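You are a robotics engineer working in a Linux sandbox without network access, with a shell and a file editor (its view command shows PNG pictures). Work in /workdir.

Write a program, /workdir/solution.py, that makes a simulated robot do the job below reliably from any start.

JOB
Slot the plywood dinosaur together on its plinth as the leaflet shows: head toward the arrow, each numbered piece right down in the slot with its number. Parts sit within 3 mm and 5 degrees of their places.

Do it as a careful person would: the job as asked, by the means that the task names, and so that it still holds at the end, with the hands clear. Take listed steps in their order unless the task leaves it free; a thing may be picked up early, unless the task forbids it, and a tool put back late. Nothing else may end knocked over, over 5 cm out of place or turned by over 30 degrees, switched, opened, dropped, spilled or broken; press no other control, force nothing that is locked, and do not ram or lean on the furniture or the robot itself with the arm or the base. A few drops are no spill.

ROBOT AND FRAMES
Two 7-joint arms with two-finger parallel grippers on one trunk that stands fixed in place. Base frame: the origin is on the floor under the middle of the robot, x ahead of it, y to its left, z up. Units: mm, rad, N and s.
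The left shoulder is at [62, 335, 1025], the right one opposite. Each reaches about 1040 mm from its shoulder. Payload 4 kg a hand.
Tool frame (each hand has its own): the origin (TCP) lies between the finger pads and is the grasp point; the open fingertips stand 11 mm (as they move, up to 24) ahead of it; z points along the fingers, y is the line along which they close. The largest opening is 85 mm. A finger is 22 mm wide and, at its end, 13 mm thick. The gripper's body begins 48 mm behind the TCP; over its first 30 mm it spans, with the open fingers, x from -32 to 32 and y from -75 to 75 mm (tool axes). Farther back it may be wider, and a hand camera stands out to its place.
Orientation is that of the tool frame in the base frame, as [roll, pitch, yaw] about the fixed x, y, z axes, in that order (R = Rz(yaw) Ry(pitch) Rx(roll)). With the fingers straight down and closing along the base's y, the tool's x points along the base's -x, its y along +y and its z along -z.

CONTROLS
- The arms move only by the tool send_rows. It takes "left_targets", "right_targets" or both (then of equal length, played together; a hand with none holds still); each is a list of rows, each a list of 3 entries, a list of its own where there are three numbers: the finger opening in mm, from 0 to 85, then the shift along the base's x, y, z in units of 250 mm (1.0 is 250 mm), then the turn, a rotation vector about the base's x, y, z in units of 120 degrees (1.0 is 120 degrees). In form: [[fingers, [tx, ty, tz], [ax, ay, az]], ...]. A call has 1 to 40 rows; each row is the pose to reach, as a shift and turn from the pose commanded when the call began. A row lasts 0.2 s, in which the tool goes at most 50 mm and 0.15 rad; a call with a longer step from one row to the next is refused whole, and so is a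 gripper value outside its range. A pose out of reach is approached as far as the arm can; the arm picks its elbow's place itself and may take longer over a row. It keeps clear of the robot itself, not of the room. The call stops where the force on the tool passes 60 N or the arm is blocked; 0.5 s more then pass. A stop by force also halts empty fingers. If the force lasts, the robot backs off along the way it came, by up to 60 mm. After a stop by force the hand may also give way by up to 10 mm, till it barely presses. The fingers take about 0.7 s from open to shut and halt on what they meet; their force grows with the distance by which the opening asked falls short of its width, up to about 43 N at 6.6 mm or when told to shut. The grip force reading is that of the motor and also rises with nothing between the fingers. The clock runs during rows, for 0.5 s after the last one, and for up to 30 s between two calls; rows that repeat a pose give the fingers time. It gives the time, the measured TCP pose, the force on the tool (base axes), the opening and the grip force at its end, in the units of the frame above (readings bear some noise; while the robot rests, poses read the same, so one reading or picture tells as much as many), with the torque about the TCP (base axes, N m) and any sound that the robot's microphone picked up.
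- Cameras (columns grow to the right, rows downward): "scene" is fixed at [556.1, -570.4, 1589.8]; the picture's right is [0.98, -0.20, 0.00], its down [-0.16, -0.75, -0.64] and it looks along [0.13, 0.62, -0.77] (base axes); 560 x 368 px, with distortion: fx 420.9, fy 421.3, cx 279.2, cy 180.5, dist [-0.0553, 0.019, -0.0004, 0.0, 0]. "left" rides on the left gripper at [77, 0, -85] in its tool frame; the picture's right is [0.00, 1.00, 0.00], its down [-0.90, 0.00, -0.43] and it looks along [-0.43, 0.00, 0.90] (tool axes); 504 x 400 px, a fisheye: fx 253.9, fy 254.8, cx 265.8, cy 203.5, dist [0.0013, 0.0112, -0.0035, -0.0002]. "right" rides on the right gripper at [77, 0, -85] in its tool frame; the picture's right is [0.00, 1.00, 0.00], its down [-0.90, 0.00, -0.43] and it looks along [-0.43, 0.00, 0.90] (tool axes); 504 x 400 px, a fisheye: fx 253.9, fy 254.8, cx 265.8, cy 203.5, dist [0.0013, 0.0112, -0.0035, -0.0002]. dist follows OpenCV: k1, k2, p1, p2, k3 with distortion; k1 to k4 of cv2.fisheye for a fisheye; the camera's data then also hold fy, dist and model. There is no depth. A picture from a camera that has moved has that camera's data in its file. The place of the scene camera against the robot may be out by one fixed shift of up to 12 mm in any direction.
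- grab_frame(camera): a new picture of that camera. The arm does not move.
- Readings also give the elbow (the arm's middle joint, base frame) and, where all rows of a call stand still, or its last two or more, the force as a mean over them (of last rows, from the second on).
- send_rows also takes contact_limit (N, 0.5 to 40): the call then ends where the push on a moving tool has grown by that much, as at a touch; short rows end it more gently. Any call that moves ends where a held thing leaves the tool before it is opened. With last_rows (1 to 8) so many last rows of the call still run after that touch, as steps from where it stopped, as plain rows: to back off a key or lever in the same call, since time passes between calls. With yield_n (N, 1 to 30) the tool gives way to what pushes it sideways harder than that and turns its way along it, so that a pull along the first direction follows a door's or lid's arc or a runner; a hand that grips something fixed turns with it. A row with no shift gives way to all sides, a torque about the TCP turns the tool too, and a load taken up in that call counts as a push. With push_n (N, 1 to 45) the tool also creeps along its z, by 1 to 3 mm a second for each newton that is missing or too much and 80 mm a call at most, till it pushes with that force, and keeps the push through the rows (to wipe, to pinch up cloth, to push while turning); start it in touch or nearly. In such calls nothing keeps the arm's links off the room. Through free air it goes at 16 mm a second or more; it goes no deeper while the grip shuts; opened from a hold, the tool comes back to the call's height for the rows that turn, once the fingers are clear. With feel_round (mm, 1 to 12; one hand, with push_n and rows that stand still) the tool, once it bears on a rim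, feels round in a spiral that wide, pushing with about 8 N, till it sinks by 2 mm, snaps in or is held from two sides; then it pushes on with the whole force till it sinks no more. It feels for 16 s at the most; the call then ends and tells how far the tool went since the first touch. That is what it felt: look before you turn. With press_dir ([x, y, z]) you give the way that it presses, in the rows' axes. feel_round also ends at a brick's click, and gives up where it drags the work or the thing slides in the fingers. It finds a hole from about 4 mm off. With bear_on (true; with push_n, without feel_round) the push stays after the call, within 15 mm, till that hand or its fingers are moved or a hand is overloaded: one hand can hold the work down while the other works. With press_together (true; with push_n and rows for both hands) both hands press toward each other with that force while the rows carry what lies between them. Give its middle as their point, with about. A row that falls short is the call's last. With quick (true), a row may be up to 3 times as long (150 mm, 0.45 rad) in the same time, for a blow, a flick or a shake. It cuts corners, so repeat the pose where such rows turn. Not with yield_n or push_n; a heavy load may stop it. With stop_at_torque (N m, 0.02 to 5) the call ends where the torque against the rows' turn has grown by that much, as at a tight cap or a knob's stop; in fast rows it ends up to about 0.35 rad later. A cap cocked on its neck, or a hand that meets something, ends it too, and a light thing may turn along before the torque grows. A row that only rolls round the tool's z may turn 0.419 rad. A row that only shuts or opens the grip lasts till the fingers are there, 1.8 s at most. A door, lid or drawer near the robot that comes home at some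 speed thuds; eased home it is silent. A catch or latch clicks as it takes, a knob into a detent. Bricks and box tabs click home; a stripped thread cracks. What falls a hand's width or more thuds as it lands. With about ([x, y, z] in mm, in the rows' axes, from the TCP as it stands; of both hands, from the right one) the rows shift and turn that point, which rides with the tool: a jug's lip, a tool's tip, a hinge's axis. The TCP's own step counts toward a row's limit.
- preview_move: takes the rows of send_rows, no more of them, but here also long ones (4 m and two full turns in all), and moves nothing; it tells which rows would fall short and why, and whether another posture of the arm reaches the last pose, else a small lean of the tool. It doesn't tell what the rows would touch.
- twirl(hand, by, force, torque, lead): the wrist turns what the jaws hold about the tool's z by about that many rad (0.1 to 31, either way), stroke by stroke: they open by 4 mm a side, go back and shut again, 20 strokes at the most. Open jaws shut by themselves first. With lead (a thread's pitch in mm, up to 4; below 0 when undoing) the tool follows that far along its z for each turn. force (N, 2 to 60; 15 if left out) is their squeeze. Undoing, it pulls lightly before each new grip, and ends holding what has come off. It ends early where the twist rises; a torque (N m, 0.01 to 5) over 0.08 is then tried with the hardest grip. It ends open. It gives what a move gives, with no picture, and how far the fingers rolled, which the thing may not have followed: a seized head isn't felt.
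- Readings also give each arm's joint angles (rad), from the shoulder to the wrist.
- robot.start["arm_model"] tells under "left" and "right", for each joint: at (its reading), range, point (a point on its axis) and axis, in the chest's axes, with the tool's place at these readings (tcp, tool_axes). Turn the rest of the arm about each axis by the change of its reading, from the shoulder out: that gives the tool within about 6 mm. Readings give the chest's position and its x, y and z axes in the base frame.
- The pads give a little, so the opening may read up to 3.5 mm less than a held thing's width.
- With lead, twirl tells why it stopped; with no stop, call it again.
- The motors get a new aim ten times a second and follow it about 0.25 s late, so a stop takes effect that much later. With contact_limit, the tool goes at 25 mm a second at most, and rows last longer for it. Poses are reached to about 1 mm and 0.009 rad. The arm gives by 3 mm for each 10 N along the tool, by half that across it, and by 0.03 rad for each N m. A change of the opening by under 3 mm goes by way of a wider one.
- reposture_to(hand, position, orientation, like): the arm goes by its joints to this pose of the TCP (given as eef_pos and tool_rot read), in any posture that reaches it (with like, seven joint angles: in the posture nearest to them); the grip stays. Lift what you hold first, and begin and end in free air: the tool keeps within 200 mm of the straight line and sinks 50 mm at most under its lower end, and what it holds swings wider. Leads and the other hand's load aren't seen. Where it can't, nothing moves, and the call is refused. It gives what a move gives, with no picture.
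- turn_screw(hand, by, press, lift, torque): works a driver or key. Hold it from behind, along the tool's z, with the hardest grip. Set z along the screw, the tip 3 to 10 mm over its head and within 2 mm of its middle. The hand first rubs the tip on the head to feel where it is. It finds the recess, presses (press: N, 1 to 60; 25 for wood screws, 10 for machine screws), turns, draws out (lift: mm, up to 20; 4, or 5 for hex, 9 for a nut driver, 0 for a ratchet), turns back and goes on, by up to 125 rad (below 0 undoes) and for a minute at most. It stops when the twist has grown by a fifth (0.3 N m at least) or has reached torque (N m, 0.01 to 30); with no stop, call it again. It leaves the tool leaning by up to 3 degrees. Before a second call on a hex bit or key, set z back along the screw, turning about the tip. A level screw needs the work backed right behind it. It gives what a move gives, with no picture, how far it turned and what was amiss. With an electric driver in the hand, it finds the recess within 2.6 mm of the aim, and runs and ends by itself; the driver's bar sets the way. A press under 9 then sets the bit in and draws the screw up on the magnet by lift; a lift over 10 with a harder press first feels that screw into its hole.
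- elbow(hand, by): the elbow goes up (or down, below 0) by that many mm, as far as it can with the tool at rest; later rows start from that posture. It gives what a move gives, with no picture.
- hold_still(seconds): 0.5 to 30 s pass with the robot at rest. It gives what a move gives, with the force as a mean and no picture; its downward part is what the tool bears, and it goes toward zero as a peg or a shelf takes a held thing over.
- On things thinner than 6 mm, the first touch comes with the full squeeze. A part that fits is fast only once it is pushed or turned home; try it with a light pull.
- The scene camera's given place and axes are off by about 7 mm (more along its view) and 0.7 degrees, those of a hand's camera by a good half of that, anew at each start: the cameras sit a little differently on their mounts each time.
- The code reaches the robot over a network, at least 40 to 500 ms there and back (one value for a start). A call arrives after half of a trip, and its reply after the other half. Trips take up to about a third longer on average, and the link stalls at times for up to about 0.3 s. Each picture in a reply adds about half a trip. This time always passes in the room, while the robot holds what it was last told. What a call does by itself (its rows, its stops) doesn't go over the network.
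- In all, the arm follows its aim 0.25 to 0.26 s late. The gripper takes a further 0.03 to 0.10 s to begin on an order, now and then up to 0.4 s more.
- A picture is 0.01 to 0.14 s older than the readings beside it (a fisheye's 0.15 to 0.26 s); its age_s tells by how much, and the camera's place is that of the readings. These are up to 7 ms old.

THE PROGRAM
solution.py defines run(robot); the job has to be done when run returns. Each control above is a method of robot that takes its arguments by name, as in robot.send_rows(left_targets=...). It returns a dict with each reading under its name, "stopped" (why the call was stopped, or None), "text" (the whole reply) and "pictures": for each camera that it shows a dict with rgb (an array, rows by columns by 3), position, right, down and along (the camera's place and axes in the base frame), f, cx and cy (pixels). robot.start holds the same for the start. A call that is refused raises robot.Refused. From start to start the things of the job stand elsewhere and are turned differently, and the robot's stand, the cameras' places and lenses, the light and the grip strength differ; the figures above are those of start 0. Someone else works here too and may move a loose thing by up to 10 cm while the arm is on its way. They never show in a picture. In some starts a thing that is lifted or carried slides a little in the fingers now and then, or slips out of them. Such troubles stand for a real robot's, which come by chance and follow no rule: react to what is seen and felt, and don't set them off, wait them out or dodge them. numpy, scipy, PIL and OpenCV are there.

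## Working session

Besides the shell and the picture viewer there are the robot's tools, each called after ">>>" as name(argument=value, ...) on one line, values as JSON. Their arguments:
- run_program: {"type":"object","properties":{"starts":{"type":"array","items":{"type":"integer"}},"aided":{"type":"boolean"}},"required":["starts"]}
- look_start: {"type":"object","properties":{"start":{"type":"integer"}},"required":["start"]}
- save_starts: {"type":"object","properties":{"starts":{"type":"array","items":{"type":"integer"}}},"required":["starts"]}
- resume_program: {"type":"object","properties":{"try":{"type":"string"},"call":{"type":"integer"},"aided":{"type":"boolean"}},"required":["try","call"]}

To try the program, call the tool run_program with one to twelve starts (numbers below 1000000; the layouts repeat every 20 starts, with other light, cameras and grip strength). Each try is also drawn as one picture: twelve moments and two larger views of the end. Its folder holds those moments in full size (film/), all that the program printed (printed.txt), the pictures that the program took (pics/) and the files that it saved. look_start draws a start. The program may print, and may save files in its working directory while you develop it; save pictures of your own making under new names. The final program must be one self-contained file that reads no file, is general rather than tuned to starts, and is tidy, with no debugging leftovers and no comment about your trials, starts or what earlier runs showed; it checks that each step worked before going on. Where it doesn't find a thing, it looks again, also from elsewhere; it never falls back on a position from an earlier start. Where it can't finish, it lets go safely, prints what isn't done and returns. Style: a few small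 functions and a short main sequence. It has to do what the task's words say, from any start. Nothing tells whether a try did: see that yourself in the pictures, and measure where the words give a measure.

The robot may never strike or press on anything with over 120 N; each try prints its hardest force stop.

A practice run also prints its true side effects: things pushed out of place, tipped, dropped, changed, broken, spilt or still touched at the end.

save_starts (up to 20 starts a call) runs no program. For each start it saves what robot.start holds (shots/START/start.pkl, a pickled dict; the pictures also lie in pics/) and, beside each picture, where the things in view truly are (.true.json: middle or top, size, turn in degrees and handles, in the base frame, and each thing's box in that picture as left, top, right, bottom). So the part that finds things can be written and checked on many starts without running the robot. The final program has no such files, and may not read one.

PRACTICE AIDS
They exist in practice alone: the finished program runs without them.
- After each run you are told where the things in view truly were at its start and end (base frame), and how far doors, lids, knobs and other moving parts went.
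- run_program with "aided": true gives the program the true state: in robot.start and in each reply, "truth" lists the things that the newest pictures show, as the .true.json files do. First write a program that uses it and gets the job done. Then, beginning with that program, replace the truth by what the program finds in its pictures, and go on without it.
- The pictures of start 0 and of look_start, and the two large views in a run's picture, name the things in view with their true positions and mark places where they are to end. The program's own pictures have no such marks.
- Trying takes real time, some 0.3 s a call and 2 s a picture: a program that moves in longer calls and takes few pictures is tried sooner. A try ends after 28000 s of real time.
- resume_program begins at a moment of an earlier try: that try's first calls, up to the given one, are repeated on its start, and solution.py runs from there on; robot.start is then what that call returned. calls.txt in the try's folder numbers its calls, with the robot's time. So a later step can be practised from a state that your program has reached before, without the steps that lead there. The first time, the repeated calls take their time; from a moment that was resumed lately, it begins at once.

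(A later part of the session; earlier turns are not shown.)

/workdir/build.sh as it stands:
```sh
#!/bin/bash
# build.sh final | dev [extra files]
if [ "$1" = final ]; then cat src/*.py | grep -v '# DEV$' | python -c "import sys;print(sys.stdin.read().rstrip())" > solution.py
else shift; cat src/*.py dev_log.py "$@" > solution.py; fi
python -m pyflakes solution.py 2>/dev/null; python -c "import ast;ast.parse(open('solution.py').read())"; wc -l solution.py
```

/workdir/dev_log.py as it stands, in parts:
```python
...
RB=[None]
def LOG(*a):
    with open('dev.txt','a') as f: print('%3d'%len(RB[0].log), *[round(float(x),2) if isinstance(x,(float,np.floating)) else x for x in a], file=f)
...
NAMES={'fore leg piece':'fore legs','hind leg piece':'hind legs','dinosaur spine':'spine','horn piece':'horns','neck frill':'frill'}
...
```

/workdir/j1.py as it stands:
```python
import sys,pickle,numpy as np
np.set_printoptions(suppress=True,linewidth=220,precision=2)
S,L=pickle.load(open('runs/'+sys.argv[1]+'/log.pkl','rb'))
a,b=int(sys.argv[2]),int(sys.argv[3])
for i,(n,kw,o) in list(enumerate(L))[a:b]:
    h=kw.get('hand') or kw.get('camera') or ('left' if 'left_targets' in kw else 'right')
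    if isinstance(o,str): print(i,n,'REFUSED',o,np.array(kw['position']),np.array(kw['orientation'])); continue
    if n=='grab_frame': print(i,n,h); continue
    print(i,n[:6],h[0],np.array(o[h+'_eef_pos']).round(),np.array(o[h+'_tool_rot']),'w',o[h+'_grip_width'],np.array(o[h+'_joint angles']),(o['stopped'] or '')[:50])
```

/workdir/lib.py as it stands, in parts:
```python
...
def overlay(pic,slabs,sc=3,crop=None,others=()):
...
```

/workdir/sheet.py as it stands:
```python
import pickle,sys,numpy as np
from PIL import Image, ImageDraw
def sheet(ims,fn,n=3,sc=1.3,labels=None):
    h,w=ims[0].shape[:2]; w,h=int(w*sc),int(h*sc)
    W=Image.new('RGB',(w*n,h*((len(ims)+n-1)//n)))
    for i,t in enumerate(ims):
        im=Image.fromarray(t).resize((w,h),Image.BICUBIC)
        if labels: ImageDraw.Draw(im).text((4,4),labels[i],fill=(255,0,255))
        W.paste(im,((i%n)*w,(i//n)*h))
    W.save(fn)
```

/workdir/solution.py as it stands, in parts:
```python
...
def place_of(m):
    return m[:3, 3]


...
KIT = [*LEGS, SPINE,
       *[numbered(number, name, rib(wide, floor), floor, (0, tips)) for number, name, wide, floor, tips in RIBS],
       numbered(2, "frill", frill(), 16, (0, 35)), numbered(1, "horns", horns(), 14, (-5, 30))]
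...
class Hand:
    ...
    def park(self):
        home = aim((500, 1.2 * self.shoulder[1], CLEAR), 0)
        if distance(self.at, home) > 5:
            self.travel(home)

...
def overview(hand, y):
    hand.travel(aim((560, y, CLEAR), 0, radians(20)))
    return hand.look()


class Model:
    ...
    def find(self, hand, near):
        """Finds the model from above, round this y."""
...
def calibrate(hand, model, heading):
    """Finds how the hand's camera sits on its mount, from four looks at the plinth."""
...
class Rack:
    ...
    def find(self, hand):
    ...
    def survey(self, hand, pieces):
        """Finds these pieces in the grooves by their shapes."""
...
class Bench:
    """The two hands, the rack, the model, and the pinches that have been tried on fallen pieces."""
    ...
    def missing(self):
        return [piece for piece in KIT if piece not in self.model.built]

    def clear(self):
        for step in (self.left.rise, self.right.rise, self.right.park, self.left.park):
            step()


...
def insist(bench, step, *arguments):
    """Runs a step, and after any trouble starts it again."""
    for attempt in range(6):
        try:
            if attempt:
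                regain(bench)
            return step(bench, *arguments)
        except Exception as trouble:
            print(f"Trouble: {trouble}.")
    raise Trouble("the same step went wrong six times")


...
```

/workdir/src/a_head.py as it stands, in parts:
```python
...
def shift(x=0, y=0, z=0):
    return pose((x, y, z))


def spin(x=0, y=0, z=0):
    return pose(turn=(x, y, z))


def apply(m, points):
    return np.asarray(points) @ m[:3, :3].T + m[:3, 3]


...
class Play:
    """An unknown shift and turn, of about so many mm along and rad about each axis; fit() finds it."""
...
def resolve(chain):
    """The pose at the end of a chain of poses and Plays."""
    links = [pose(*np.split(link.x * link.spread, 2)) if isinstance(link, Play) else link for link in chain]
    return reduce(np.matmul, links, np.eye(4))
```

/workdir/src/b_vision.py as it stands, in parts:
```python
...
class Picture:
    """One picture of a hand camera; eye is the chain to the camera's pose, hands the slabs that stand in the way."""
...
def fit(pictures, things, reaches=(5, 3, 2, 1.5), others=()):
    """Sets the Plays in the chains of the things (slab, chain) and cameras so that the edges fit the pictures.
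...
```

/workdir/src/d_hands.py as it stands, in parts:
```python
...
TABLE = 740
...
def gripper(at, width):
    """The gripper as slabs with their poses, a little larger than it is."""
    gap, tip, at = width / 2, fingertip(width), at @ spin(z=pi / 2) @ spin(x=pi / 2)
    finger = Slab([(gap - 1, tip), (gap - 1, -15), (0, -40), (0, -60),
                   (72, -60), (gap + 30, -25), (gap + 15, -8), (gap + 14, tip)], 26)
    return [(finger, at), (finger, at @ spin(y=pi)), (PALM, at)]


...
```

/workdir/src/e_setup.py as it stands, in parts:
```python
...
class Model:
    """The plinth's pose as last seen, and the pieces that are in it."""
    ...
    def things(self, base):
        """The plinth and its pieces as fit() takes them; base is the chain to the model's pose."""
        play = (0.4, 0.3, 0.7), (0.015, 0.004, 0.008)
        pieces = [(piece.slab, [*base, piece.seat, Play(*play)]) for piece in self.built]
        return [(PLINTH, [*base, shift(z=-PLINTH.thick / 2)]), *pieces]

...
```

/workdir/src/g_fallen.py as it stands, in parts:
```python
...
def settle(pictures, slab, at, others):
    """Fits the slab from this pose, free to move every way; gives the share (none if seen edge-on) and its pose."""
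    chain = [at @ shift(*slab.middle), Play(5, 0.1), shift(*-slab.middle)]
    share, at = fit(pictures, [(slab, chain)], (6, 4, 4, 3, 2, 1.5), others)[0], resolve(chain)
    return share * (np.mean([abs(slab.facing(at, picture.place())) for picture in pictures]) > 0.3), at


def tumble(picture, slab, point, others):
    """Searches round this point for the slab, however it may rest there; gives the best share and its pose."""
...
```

```bash
cd /workdir; ls runs/030_start205/pics | grep png | tr '\n' ' '; echo; ls runs/030_start208/pics | grep png | tr '\n' ' ' | cut -c1-1100; echo; sed -n '165,190p' runs/030_start208/calls.txt | tr '\n' ';'
```

```text
000_left.png 000_right.png 000_scene.png 007_left.png 013_right.png 017_right.png 022_right.png 027_right.png 032_right.png 037_right.png 040_right.png 052_right.png 054_right.png 066_right.png 068_right.png 079_right.png 082_right.png 093_right.png 095_right.png 106_right.png 108_right.png 119_right.png 122_right.png 132_right.png 134_right.png 144_right.png 146_right.png 156_right.png 162_left.png 166_left.png 171_left.png 176_left.png 180_left.png 185_left.png 187_left.png 189_left.png 191_left.png 194_left.png 196_left.png 200_left.png 215_left.png 216_right.png 218_left.png 219_right.png 225_left.png 226_right.png 231_left.png 243_left.png 244_right.png 246_left.png 247_right.png 253_left.png 254_right.png 259_left.png 276_right.png 277_left.png 279_right.png 280_left.png 290_right.png 291_left.png 295_left.png 310_left.png 311_right.png 313_left.png 314_right.png 324_left.png 325_right.png 329_left.png 341_left.png 342_right.png 344_left.png 345_right.png 357_left.png 358_right.png 363_left.png 374_left.png 375_right.png 377_left.png 378_right.png 391_left.png 392_right.png 396_left.png 408_left.png 409_right.png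 411_left.png 412_right.png 422_left.png 423_right.png 428_left.png 439_left.png 440_right.png 442_left.png 443_right.png 455_left.png 456_right.png 460_left.png 479_right.png 484_left.png 488_left.png 492_left.png 495_left.png 497_left.png 499_left.png 501_left.png 503_left.png 507_left.png 511_left.png 516_left.png 520_left.png 524_left.png 530_right.png 536_left.png 540_left.png 544_left.png 546_left.png 548_left.png 550_left.png 552_left.png 555_left.png 559_left.png 563_left.png 568_left.png 572_left.png 576_left.png 582_right.png 587_left.png 592_left.png 596_left.png 598_left.png 600_left.png 602_left.png 604_left.png 606_left.png 610_left.png 614_left.png 619_left.png 623_left.png 627_left.png 633_right.png 638_left.png 642_left.png 647_left.png 649_left.png 651_left.png 653_left.png 655_left.png 657_left.png 661_left.png 665_left.png 669_left.png 674_left.png 678_left.png 684_right.png 689_left.png 693_left.png 697_left.png 699_left.png 702_left.png 704_left.png 706_left.png 708_left.png 712_left.png 716_left.png 720_left.png 724_left.png 729_left.png 
000_left.png 000_right.png 000_scene.png 008_left.png 014_right.png 018_right.png 023_right.png 028_right.png 033_right.png 038_right.png 041_right.png 052_right.png 055_right.png 066_right.png 068_right.png 079_right.png 082_right.png 093_right.png 095_right.png 106_right.png 109_right.png 120_right.png 122_right.png 132_right.png 135_right.png 145_right.png 147_right.png 157_right.png 163_left.png 168_left.png 172_left.png 177_left.png 181_left.png 186_left.png 188_left.png 190_left.png 193_left.png 195_left.png 197_left.png 202_left.png 218_left.png 219_right.png 221_left.png 222_right.png 230_left.png 231_right.png 236_left.png 257_right.png 262_left.png 266_left.png 271_left.png 273_left.png 275_left.png 277_left.png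 279_left.png 282_left.png 286_left.png 290_left.png 295_left.png 302_right.png 307_right.png 311_right.png 317_left.png 322_left.png 326_left.png 332_right.png 339_left.png 344_left.png 348_left.png 355_right.png 359_right.png 364_right.png 370_left.png 376_right.png 381_left.png 386_left.png 390_left.png 392_left.png 394_left.png 396_left.png 398_left.png 400_left.

165 379.6 s send_rows;166 383.3 s reposture_to;167 385.5 s send_rows;168 385.9 s grab_frame;169 395.5 s reposture_to;170 397.4 s send_rows;171 399.0 s send_rows;172 401.1 s send_rows;173 405.4 s reposture_to;174 408.2 s send_rows;175 411.2 s send_rows;176 413.6 s send_rows;177 415.2 s send_rows;178 417.0 s send_rows;179 419.8 s send_rows;180 421.1 s send_rows;181 424.0 s send_rows;182 424.4 s grab_frame;183 425.0 s grab_frame;184 427.8 s send_rows;185 428.2 s grab_frame;186 428.8 s grab_frame;187 431.2 s send_rows;188 432.6 s send_rows;189 433.9 s send_rows;190 435.2 s send_rows;
```

View /workdir/runs/030_start205/film.png

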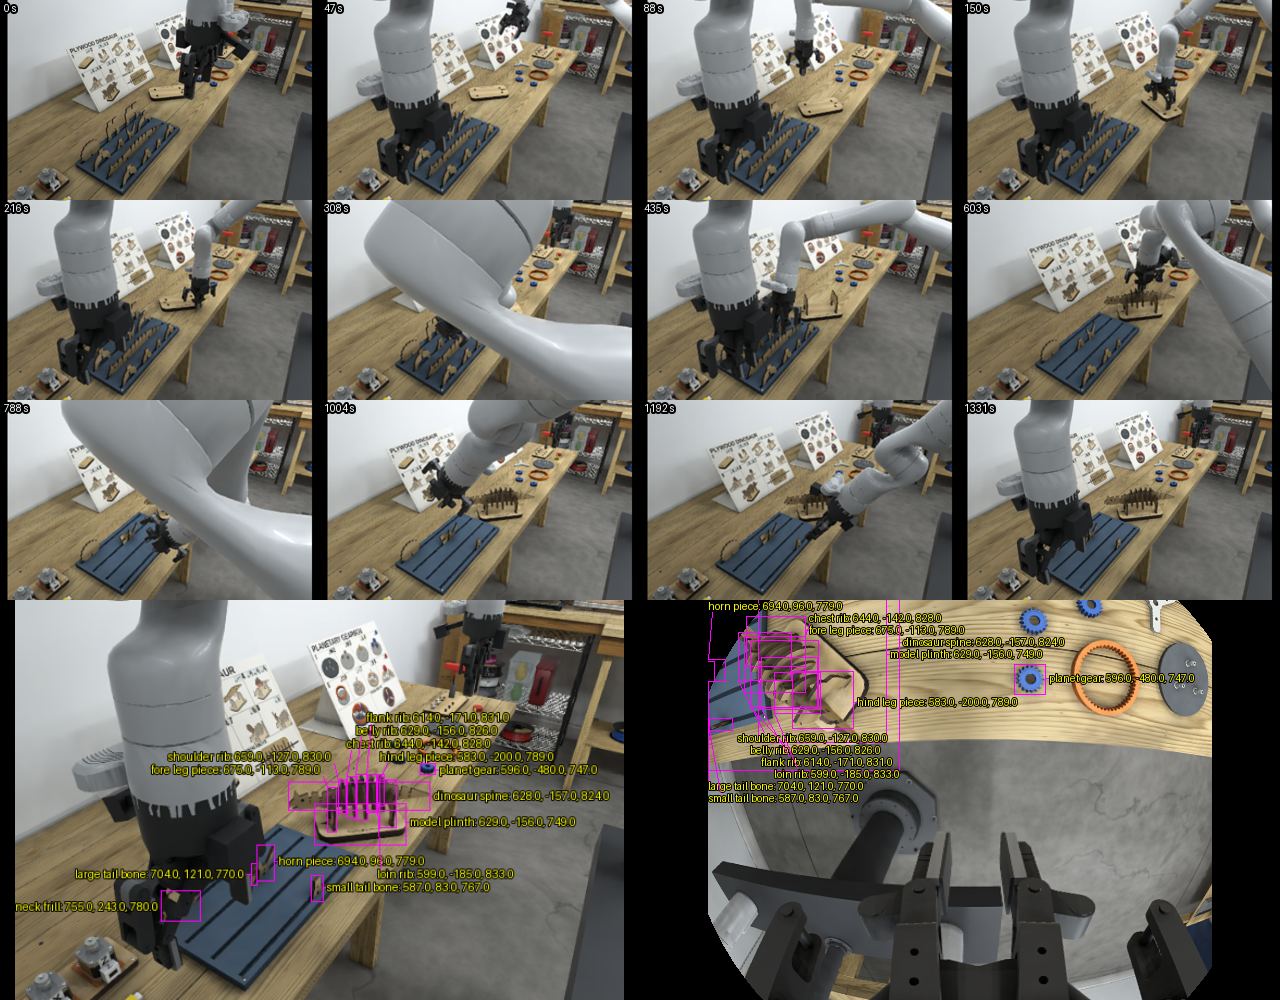

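View /workdir/runs/030_start208/film.png

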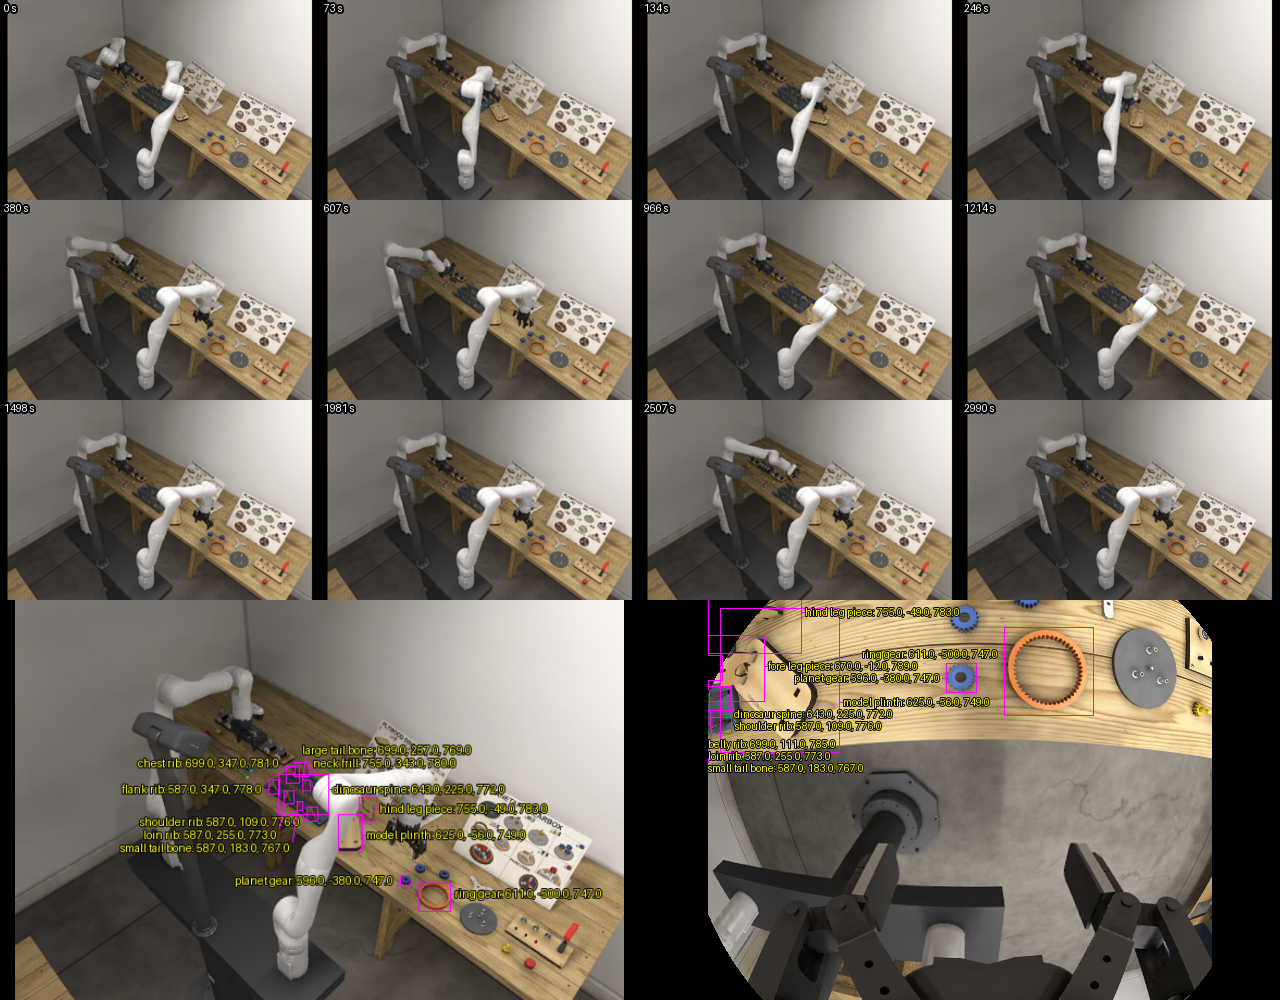

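```bash
cd /workdir; python - <<'E'
from PIL import Image
W=Image.new('RGB',(1512,800))
fs=['030_start205/pics/488_left','030_start205/pics/520_left','030_start205/pics/524_left','030_start208/pics/302_right','030_start208/pics/307_right','030_start208/pics/311_right']
for k,f in enumerate(fs):
    im=Image.open('runs/'+f+'.png')
    if k<3: im=im.crop((140,90,392,290)).resize((504,400),Image.LANCZOS)
    W.paste(im,(504*(k%3),400*(k//3)))
W.save('v/faces.png')
E
sed -n '196,215p' runs/030_start208/calls.txt | tr '\n' ';'; echo; sed -n '412,432p' runs/030_start205/calls.txt | tr '\n' ';'
```

```text
196 443.8 s send_rows;197 447.3 s reposture_to;198 449.9 s send_rows;199 450.3 s grab_frame;200 452.3 s send_rows;201 455.2 s send_rows;202 459.3 s reposture_to;203 462.0 s send_rows;204 465.1 s send_rows;205 467.2 s send_rows;206 468.9 s send_rows;207 470.4 s send_rows;208 472.4 s send_rows;209 473.5 s send_rows;210 475.1 s send_rows;211 477.3 s send_rows;212 487.4 s reposture_to;213 488.6 s send_rows;214 492.8 s reposture_to;215 494.1 s send_rows;
412 717.7 s send_rows;413 717.8 s grab_frame;414 718.9 s send_rows;415 720.6 s send_rows;416 725.2 s reposture_to;417 727.0 s send_rows;418 729.4 s send_rows;419 730.8 s send_rows;420 732.0 s send_rows;421 733.4 s send_rows;422 734.5 s send_rows;423 735.7 s send_rows;424 737.1 s send_rows;425 746.8 s reposture_to;426 747.8 s send_rows;427 751.3 s reposture_to;428 752.3 s send_rows;429 755.0 s reposture_to;430 756.0 s send_rows;431 756.0 s grab_frame;432 763.5 s reposture_to;
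```

View /workdir/v/faces.png

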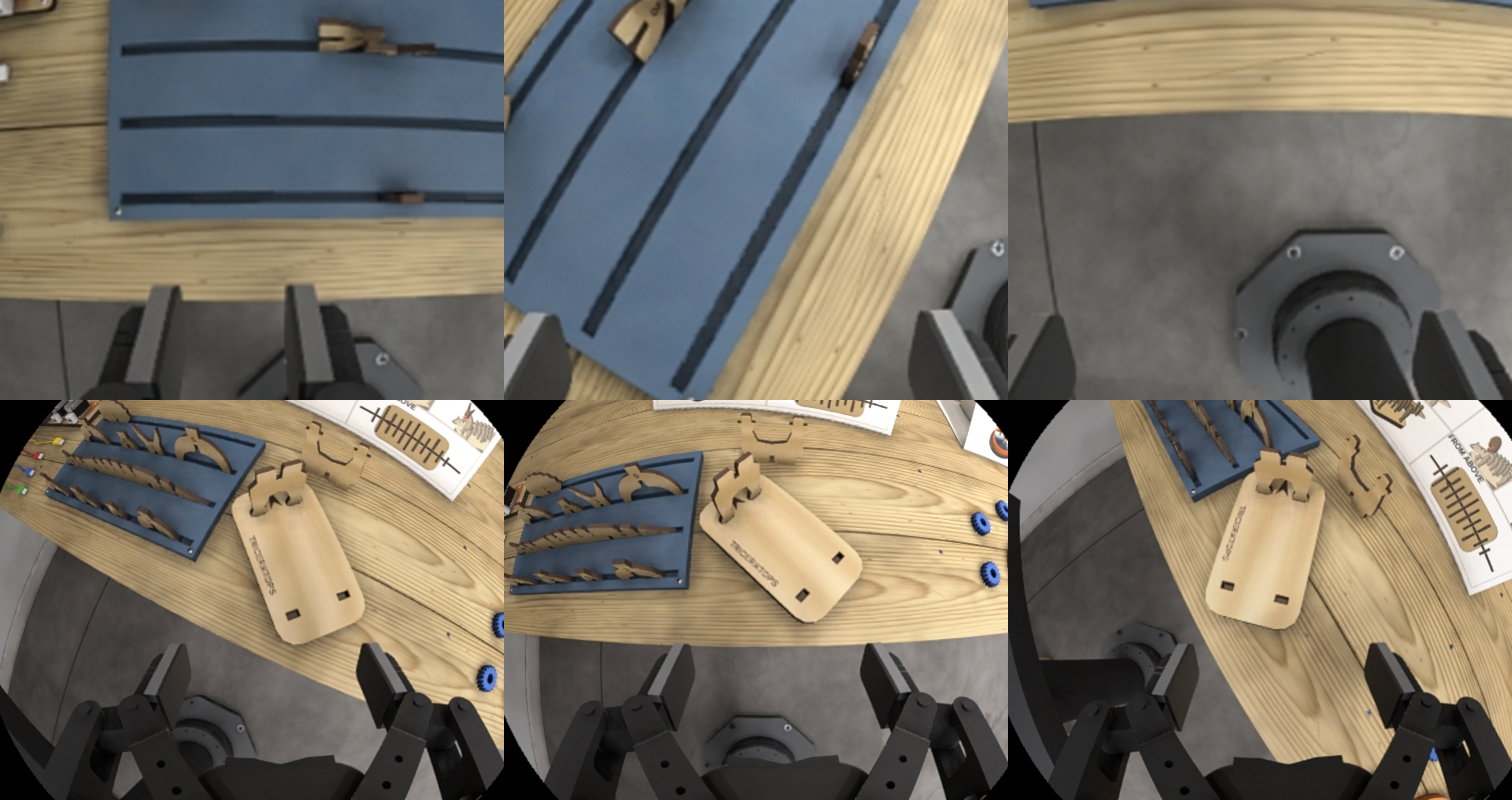

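```bash
cd /workdir; cat > dev_resume.py <<'E'
def _run(robot):
    for h in ('left', 'right'): pass
    bench = Bench(robot)
    left, right, rack, model = bench.left, bench.right, bench.rack, bench.model
    bench.clear()
    truth = {NAMES.get(t['name'], t['name']): t['centre'] for c in ('scene',) for t in robot.grab_frame(camera=c)['truth']}
    rack.find(left); left.park()
    over = overview(right, place_of(rack.at)[1] - 290); right.park()
    truth.update({NAMES.get(t['name'], t['name']): t['centre'] for n, kw, o in RB[0].log if n == 'grab_frame' for t in o['truth']})
    Z = [789, 789, 824, 830, 828, 826, 831, 833, 826, 821, 842, 846]
    for piece, z in zip(KIT, Z):
        c = truth.get(piece.name.split(' (')[0])
        if c is None or abs(c[2] - z) > 1.5 or c[1] > place_of(rack.at)[1] - 175: break
        model.built.append(piece)
    LOG('DROP resumed; built', len(model.built))
    model.find(right, place_of(rack.at)[1] - 290)
    calibrate(right, model, radians(30)); right.park()
    calibrate(left, model, radians(-42))
    rack.survey(left, bench.missing())
    LOG('LENS', left.lens.tolist(), right.lens.tolist())
    try: insist(bench, build_in, bench.missing()[0]); LOG('pinch RECOVERED')
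    except Trouble: LOG('FAILED')
    bench.clear()
_obstacles = obstacles
def obstacles(bench, slabs):
    pickle.dump(([(next(k for k, p in enumerate(KIT) if p.slab is s), at) for s, at in slabs], bench.rack.at, bench.model.at), open(f'case{len(RB[0].log)}.pkl', 'wb'))
    return _obstacles(bench, slabs)
E
./build.sh dev dev_resume.py; sed -i 's/for attempt in range(6):/for attempt in range(1):/' solution.py
```

```text
1232 solution.py
```

>>> resume_program(try="030_start205", call=424, aided=true)

```text
start 205: the program crashed; ended at 777 s after 24 calls; force stops 0; side effects: tri tail1 on the floor; picture: runs/031_start205/film.png
truly, at the start (base frame, mm): model plinth middle [750.0, -268.0, 749.0], turned 44.0 degrees; fore leg piece middle [755.0, 129.0, 790.0], turned -90.0 degrees; hind leg piece middle [755.0, 17.0, 790.0], turned -90.0 degrees; dinosaur spine middle [643.0, 125.0, 772.0], turned -90.0 degrees; horn piece middle [699.0, 96.0, 779.0], turned -90.0 degrees; neck frill middle [755.0, 243.0, 780.0], turned -90.0 degrees; shoulder rib middle [587.0, 9.0, 776.0], turned -90.0 degrees; chest rib middle [699.0, 247.0, 781.0], turned -90.0 degrees; belly rib middle [699.0, 11.0, 785.0], turned -90.0 degrees; flank rib middle [587.0, 247.0, 778.0], turned -90.0 degrees; loin rib middle [587.0, 155.0, 773.0], turned -90.0 degrees; large tail bone middle [699.0, 157.0, 769.0], turned -90.0 degrees; small tail bone middle [587.0, 83.0, 767.0], turned -90.0 degrees; planet gear middle [596.0, -480.0, 747.0], turned -90.0 degrees; planet gear middle [681.0, -485.0, 747.0], turned -83.0 degrees; green plug middle [562.0, 416.0, 746.0], turned 180.0 degrees
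truly, at the end (base frame, mm): model plinth middle [641.0, -159.0, 749.0], turned -143.0 degrees; fore leg piece middle [678.0, -112.0, 801.0], turned -46.0 degrees; hind leg piece middle [587.0, -198.0, 801.0], turned -47.0 degrees; dinosaur spine middle [632.0, -156.0, 836.0], turned -136.0 degrees; horn piece middle [699.0, 96.0, 779.0], turned -90.0 degrees; neck frill middle [755.0, 243.0, 780.0], turned -90.0 degrees; shoulder rib middle [663.0, -126.0, 842.0], turned -46.0 degrees; chest rib middle [648.0, -141.0, 840.0], turned -47.0 degrees; belly rib middle [632.0, -155.0, 838.0], turned -46.0 degrees; flank rib middle [617.0, -169.0, 843.0], turned -46.0 degrees; loin rib middle [602.0, -184.0, 845.0], turned -46.0 degrees; small tail bone middle [587.0, 83.0, 767.0], turned -90.0 degrees; green plug middle [562.0, 416.0, 746.0], turned 180.0 degrees; blue plug middle [605.0, 438.0, 746.0], turned 180.0 degrees; red plug middle [648.0, 452.0, 746.0], turned 180.0 degrees; yellow plug middle [691.0, 406.0, 746.0], turned 180.0 degrees
Traceback (most recent call last):
  File "solution.py", line 1174, in run
    _run(robot)
    ~~~~^^^^^^^
  File "solution.py", line 1221, in _run
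    model.find(right, place_of(rack.at)[1] - 290)
    ~~~~~~~~~~^^^^^^^^^^^^^^^^^^^^^^^^^^^^^^^^^^^
  File "solution.py", line 569, in find
    raise Trouble("the plinth isn't in sight")
<run_path>.Trouble: the plinth isn't in sight
```

```bash
cd /workdir; cat runs/031_start205/dev.txt | cut -c1-200; python j1.py 031_start205 0 24; python - <<'E'
import pickle
S,L=pickle.load(open('/workdir/runs/031_start205/log.pkl','rb'))
print(S['text'][:900])
for n,kw,o in L:
    if n=='grab_frame': print(kw,[(t['name'],t['centre']) for t in o['truth'] if t['name'] in('model plinth','fore leg piece','large tail bone')])
E
```

```text
  4    ! heard: thud, thud
  6    ! heard: thud
  8 rack [675.82 131.58 755.  ] 0.02
 15 DROP resumed; built 0
 18 plinth 0.25 [ 640.61 -157.26  758.  ] -143.01
 21 plinth 0.23 [ 639.  -157.3  758. ] -143.03
 24 plinth 0.25 [ 640.77 -159.93  758.  ] -143.1
0 repost r [ 500. -402. 1020.] [ 3.14 -0.    0.  ] w 25.9 [-0.19  0.35 -0.03  1.51  0.01  1.28  0.16] 
1 send_r r [ 499. -402. 1019.] [ 3.14  0.   -0.01] w 85.2 [-0.19  0.35 -0.03  1.52  0.01  1.27  0.15] 
2 repost l [ 499.  402. 1021.] [ 3.14  0.   -0.  ] w 6.0 [-0.18  0.35 -0.01  1.51  0.01  1.29  0.17] 
3 send_r l [ 500.  402. 1019.] [-3.14 -0.    0.01] w 85.1 [-0.17  0.35 -0.01  1.51  0.01  1.28  0.15] 
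4 grab_frame scene
5 repost l [ 560.  200. 1020.] [-3.14 -0.35 -0.  ] w 85.1 [ 0.3   0.3  -0.03  1.66  0.16  0.86 -0.4 ] 
6 send_r l [ 560.  200. 1020.] [-3.14 -0.35 -0.  ] w 85.1 [ 0.29  0.3  -0.03  1.66  0.15  0.86 -0.4 ] 
7 grab_frame left
8 repost l [ 500.  402. 1020.] [-3.14 -0.   -0.  ] w 85.1 [-0.14  0.35  0.03  1.52 -0.01  1.27  0.18] 
9 send_r l [ 500.  402. 1020.] [-3.14  0.01  0.01] w 85.1 [-0.14  0.35  0.03  1.51 -0.01  1.29  0.17] 
10 repost r [ 560. -158. 1020.] [ 3.14 -0.35 -0.  ] w 85.2 [ 0.44  0.33  0.04  1.61  0.15  0.89 -0.48] 
11 send_r r [ 559. -159. 1020.] [-3.14 -0.35 -0.  ] w 85.2 [ 0.44  0.33  0.04  1.61  0.15  0.89 -0.48] 
12 grab_frame right
13 repost r [ 500. -402. 1020.] [ 3.14  0.   -0.  ] w 85.2 [-0.15  0.35  0.02  1.51 -0.    1.28  0.17] 
14 send_r r [ 500. -402. 1020.] [-3.14  0.   -0.  ] w 85.2 [-0.15  0.35  0.02  1.51 -0.01  1.29  0.17] 
15 repost r [ 560. -158. 1020.] [-3.14 -0.35 -0.  ] w 85.2 [ 0.44  0.33  0.04  1.61  0.16  0.89 -0.48] 
16 send_r r [ 560. -158. 1020.] [-3.14 -0.35 -0.  ] w 85.2 [ 0.43  0.33  0.04  1.61  0.16  0.89 -0.48] 
17 grab_frame right
18 repost r [ 560. -278. 1020.] [ 3.14 -0.35  0.  ] w 85.2 [-0.18  0.28 -0.41  1.7   0.24  0.84 -0.32] 
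19 send_r r [ 560. -278. 1020.] [-3.13 -0.35 -0.  ] w 85.2 [-0.19  0.29 -0.41  1.7   0.23  0.85 -0.3 ] 
20 grab_frame right
21 repost r [ 560.  -78. 1020.] [ 3.14 -0.35 -0.  ] w 85.2 [ 0.61  0.41  0.06  1.48  0.2   0.96 -0.65] 
22 send_r r [ 560.  -79. 1020.] [ 3.14 -0.35  0.  ] w 85.2 [ 0.6   0.41  0.06  1.48  0.19  0.96 -0.64] 
23 grab_frame right
time_s: 733.1
left_eef_pos: [560.5, -207.4, 1021.7]
left_tool_rot: [3.141, -0.351, -0.802]
left_ft_force: [0.3, -1.1, -0.1]
left_wrist_torque: [0.0, 0.01, -0.02]
left_grip_width: 6.0
left_finger_force: 42.1
left_joint angles: [0.621, 0.918, -0.695, 0.688, 0.62, 1.312, -0.246]
left_elbow: [333.7, 140.7, 1284.4]
right_eef_pos: [588.1, -306.6, 1020.9]
right_tool_rot: [2.091, -0.082, 2.842]
right_ft_force: [0.5, 0.3, -0.1]
right_wrist_torque: [0.0, 0.02, 0.05]
right_grip_width: 25.9
right_finger_force: 0.1
right_joint angles: [-0.18, 0.702, 0.499, 1.527, 1.911, -1.676, 0.651]
right_elbow: [328.6, -385.5, 1344.3]
right joints allow a turn about the tool's z of: [3.665, -2.443]
chest position: [0.0, 0.1, 1024.9]
chest axes: [[1.0, 0.0, 0.0], [0.0, 1.0, 0.0], [0.0, 0.0, 1.0]]
{'camera': 'scene'} [('model plinth', [641.0, -159.0, 749.0]), ('fore leg piece', [678.0, -112.0, 801.0]), ('large tail bone', [7.0, 388.0, 84.0])]
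{'camera': 'left'} [('model plinth', [641.0, -159.0, 749.0]), ('fore leg piece', [678.0, -112.0, 801.0]), ('large tail bone', [-282.0, 379.0, 23.0])]
{'camera': 'right'} [('model plinth', [641.0, -159.0, 749.0]), ('fore leg piece', [678.0, -112.0, 801.0])]
{'camera': 'right'} [('model plinth', [641.0, -159.0, 749.0]), ('fore leg piece', [678.0, -112.0, 801.0])]
{'camera': 'right'} [('model plinth', [641.0, -159.0, 749.0]), ('fore leg piece', [678.0, -112.0, 801.0])]
{'camera': 'right'} [('model plinth', [641.0, -159.0, 749.0]), ('fore leg piece', [678.0, -112.0, 801.0])]
```

View /workdir/runs/031_start205/film.png

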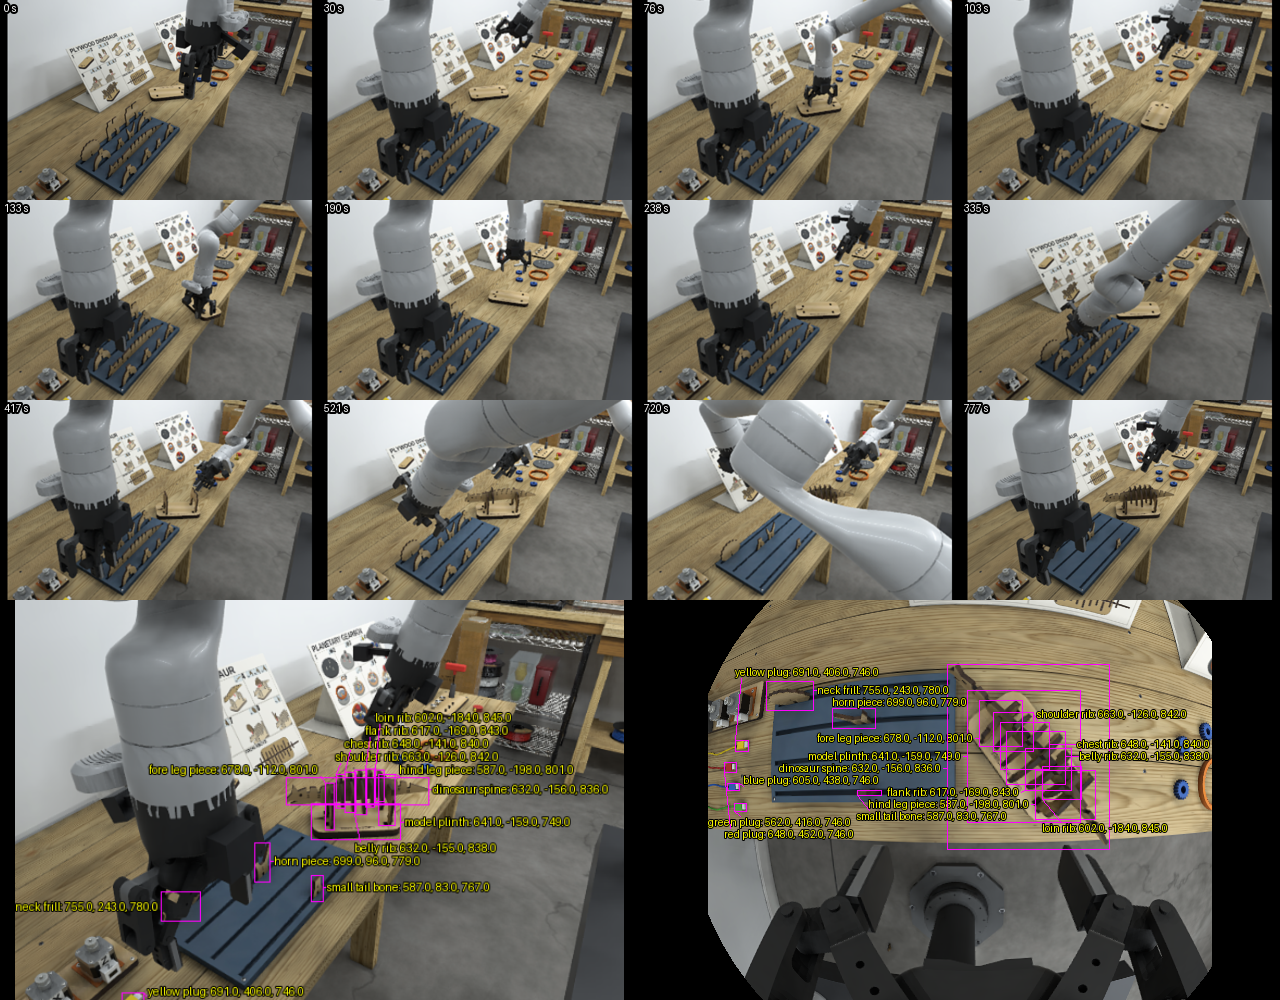

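```bash
cd /workdir; cat runs/030_start205/pics/507_left.json | head -c 600; cat > off.py <<'E'
from lib import *
import json,time
def LOG(*a): print(*a)
import lib; lib.LOG=LOG
def load(run,name,lens=None,width=85):
    d=json.load(open(f'/workdir/runs/{run}/pics/{name}.json')); d['rgb']=np.array(Image.open(f'/workdir/runs/{run}/pics/{name}.png').convert('RGB'))
    eye=np.eye(4); eye[:3,:3]=np.c_[d['right'],d['down'],d['along']]; eye[:3,3]=d['position']
    mount=np.eye(4); mount[:3,:3]=np.array([[0,1,0],[-.9,0,-.43],[-.43,0,.9]]).T; mount[:3,3]=77,0,-85
    return Picture(d,lens if lens is not None else np.eye(4),gripper(eye@inv(mount),width))
E
cat > x4.py <<'E'
from off import *
run='030_start205'; lens=Play(4,.007)
base=[shift(629,-156,758)@spin(z=radians(-136)),Play((6,6,2),(0,0,.03))]
print(fit([load(run,f'{n}_left',lens) for n in (166,171,176,180)],Model().things(base),(24,16,12,8,5,3,2,1.5)),lens.x)
lens=resolve([lens]); slab=KIT[8].slab
pics=[load(run,f'{n}_left',lens) for n in (511,516,520)]
stand=lambda x,y: shift(x,y,746)@spin(z=-pi/2)@spin(x=pi/2)
others=[(KIT[11].slab,stand(699,96)),(KIT[10].slab,stand(755,243)),(KIT[9].slab,stand(587,83))]
t=time.time(); s,at=tumble(pics[0],slab,(670,125,TABLE),others); print(s,time.time()-t)
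s,at=settle(pics,slab,at,others); print(s,at,apply(at,slab.middle))
s2,h=settle(pics,KIT[11].slab,others[0][1],[(slab,at)]); print(s2,h)
pickle.dump((at,h),open('case205.pkl','wb'))
Image.fromarray(np.hstack([overlay(p,[(slab,at),others[0]])[150:600,500:1100] for p in pics])).save('v/faces.png')
E
python x4.py
```

```text
{"position": [558.9, 155.6, 945.0], "right": [-0.7657, -0.0098, -0.643], "down": [-0.1834, 0.9617, 0.2036], "along": [0.6164, 0.2738, -0.7383], "f": 253.9, "cx": 265.8, "cy": 203.5, "fy": 254.8, "dist": [0.0013, 0.0112, -0.0035, -0.0002], "model": "fisheye", "age_s": 0.226}[0.71] [ 1.29 -0.01  0.32 -0.91  0.26  2.49]
0.7485436185918473 7.5654847621917725
0.8902513436304771 [[  0.24   0.     0.97 704.57]
 [  0.12  -0.99  -0.03 144.02]
 [  0.96   0.12  -0.24 769.47]
 [  0.     0.     0.     1.  ]] [704.63 121.12 772.33]
0.7070916216054518 [[ -0.    -0.2   -0.98 700.44]
 [ -1.    -0.     0.    95.77]
 [ -0.     0.98  -0.2  749.72]
 [  0.     0.     0.     1.  ]]
```

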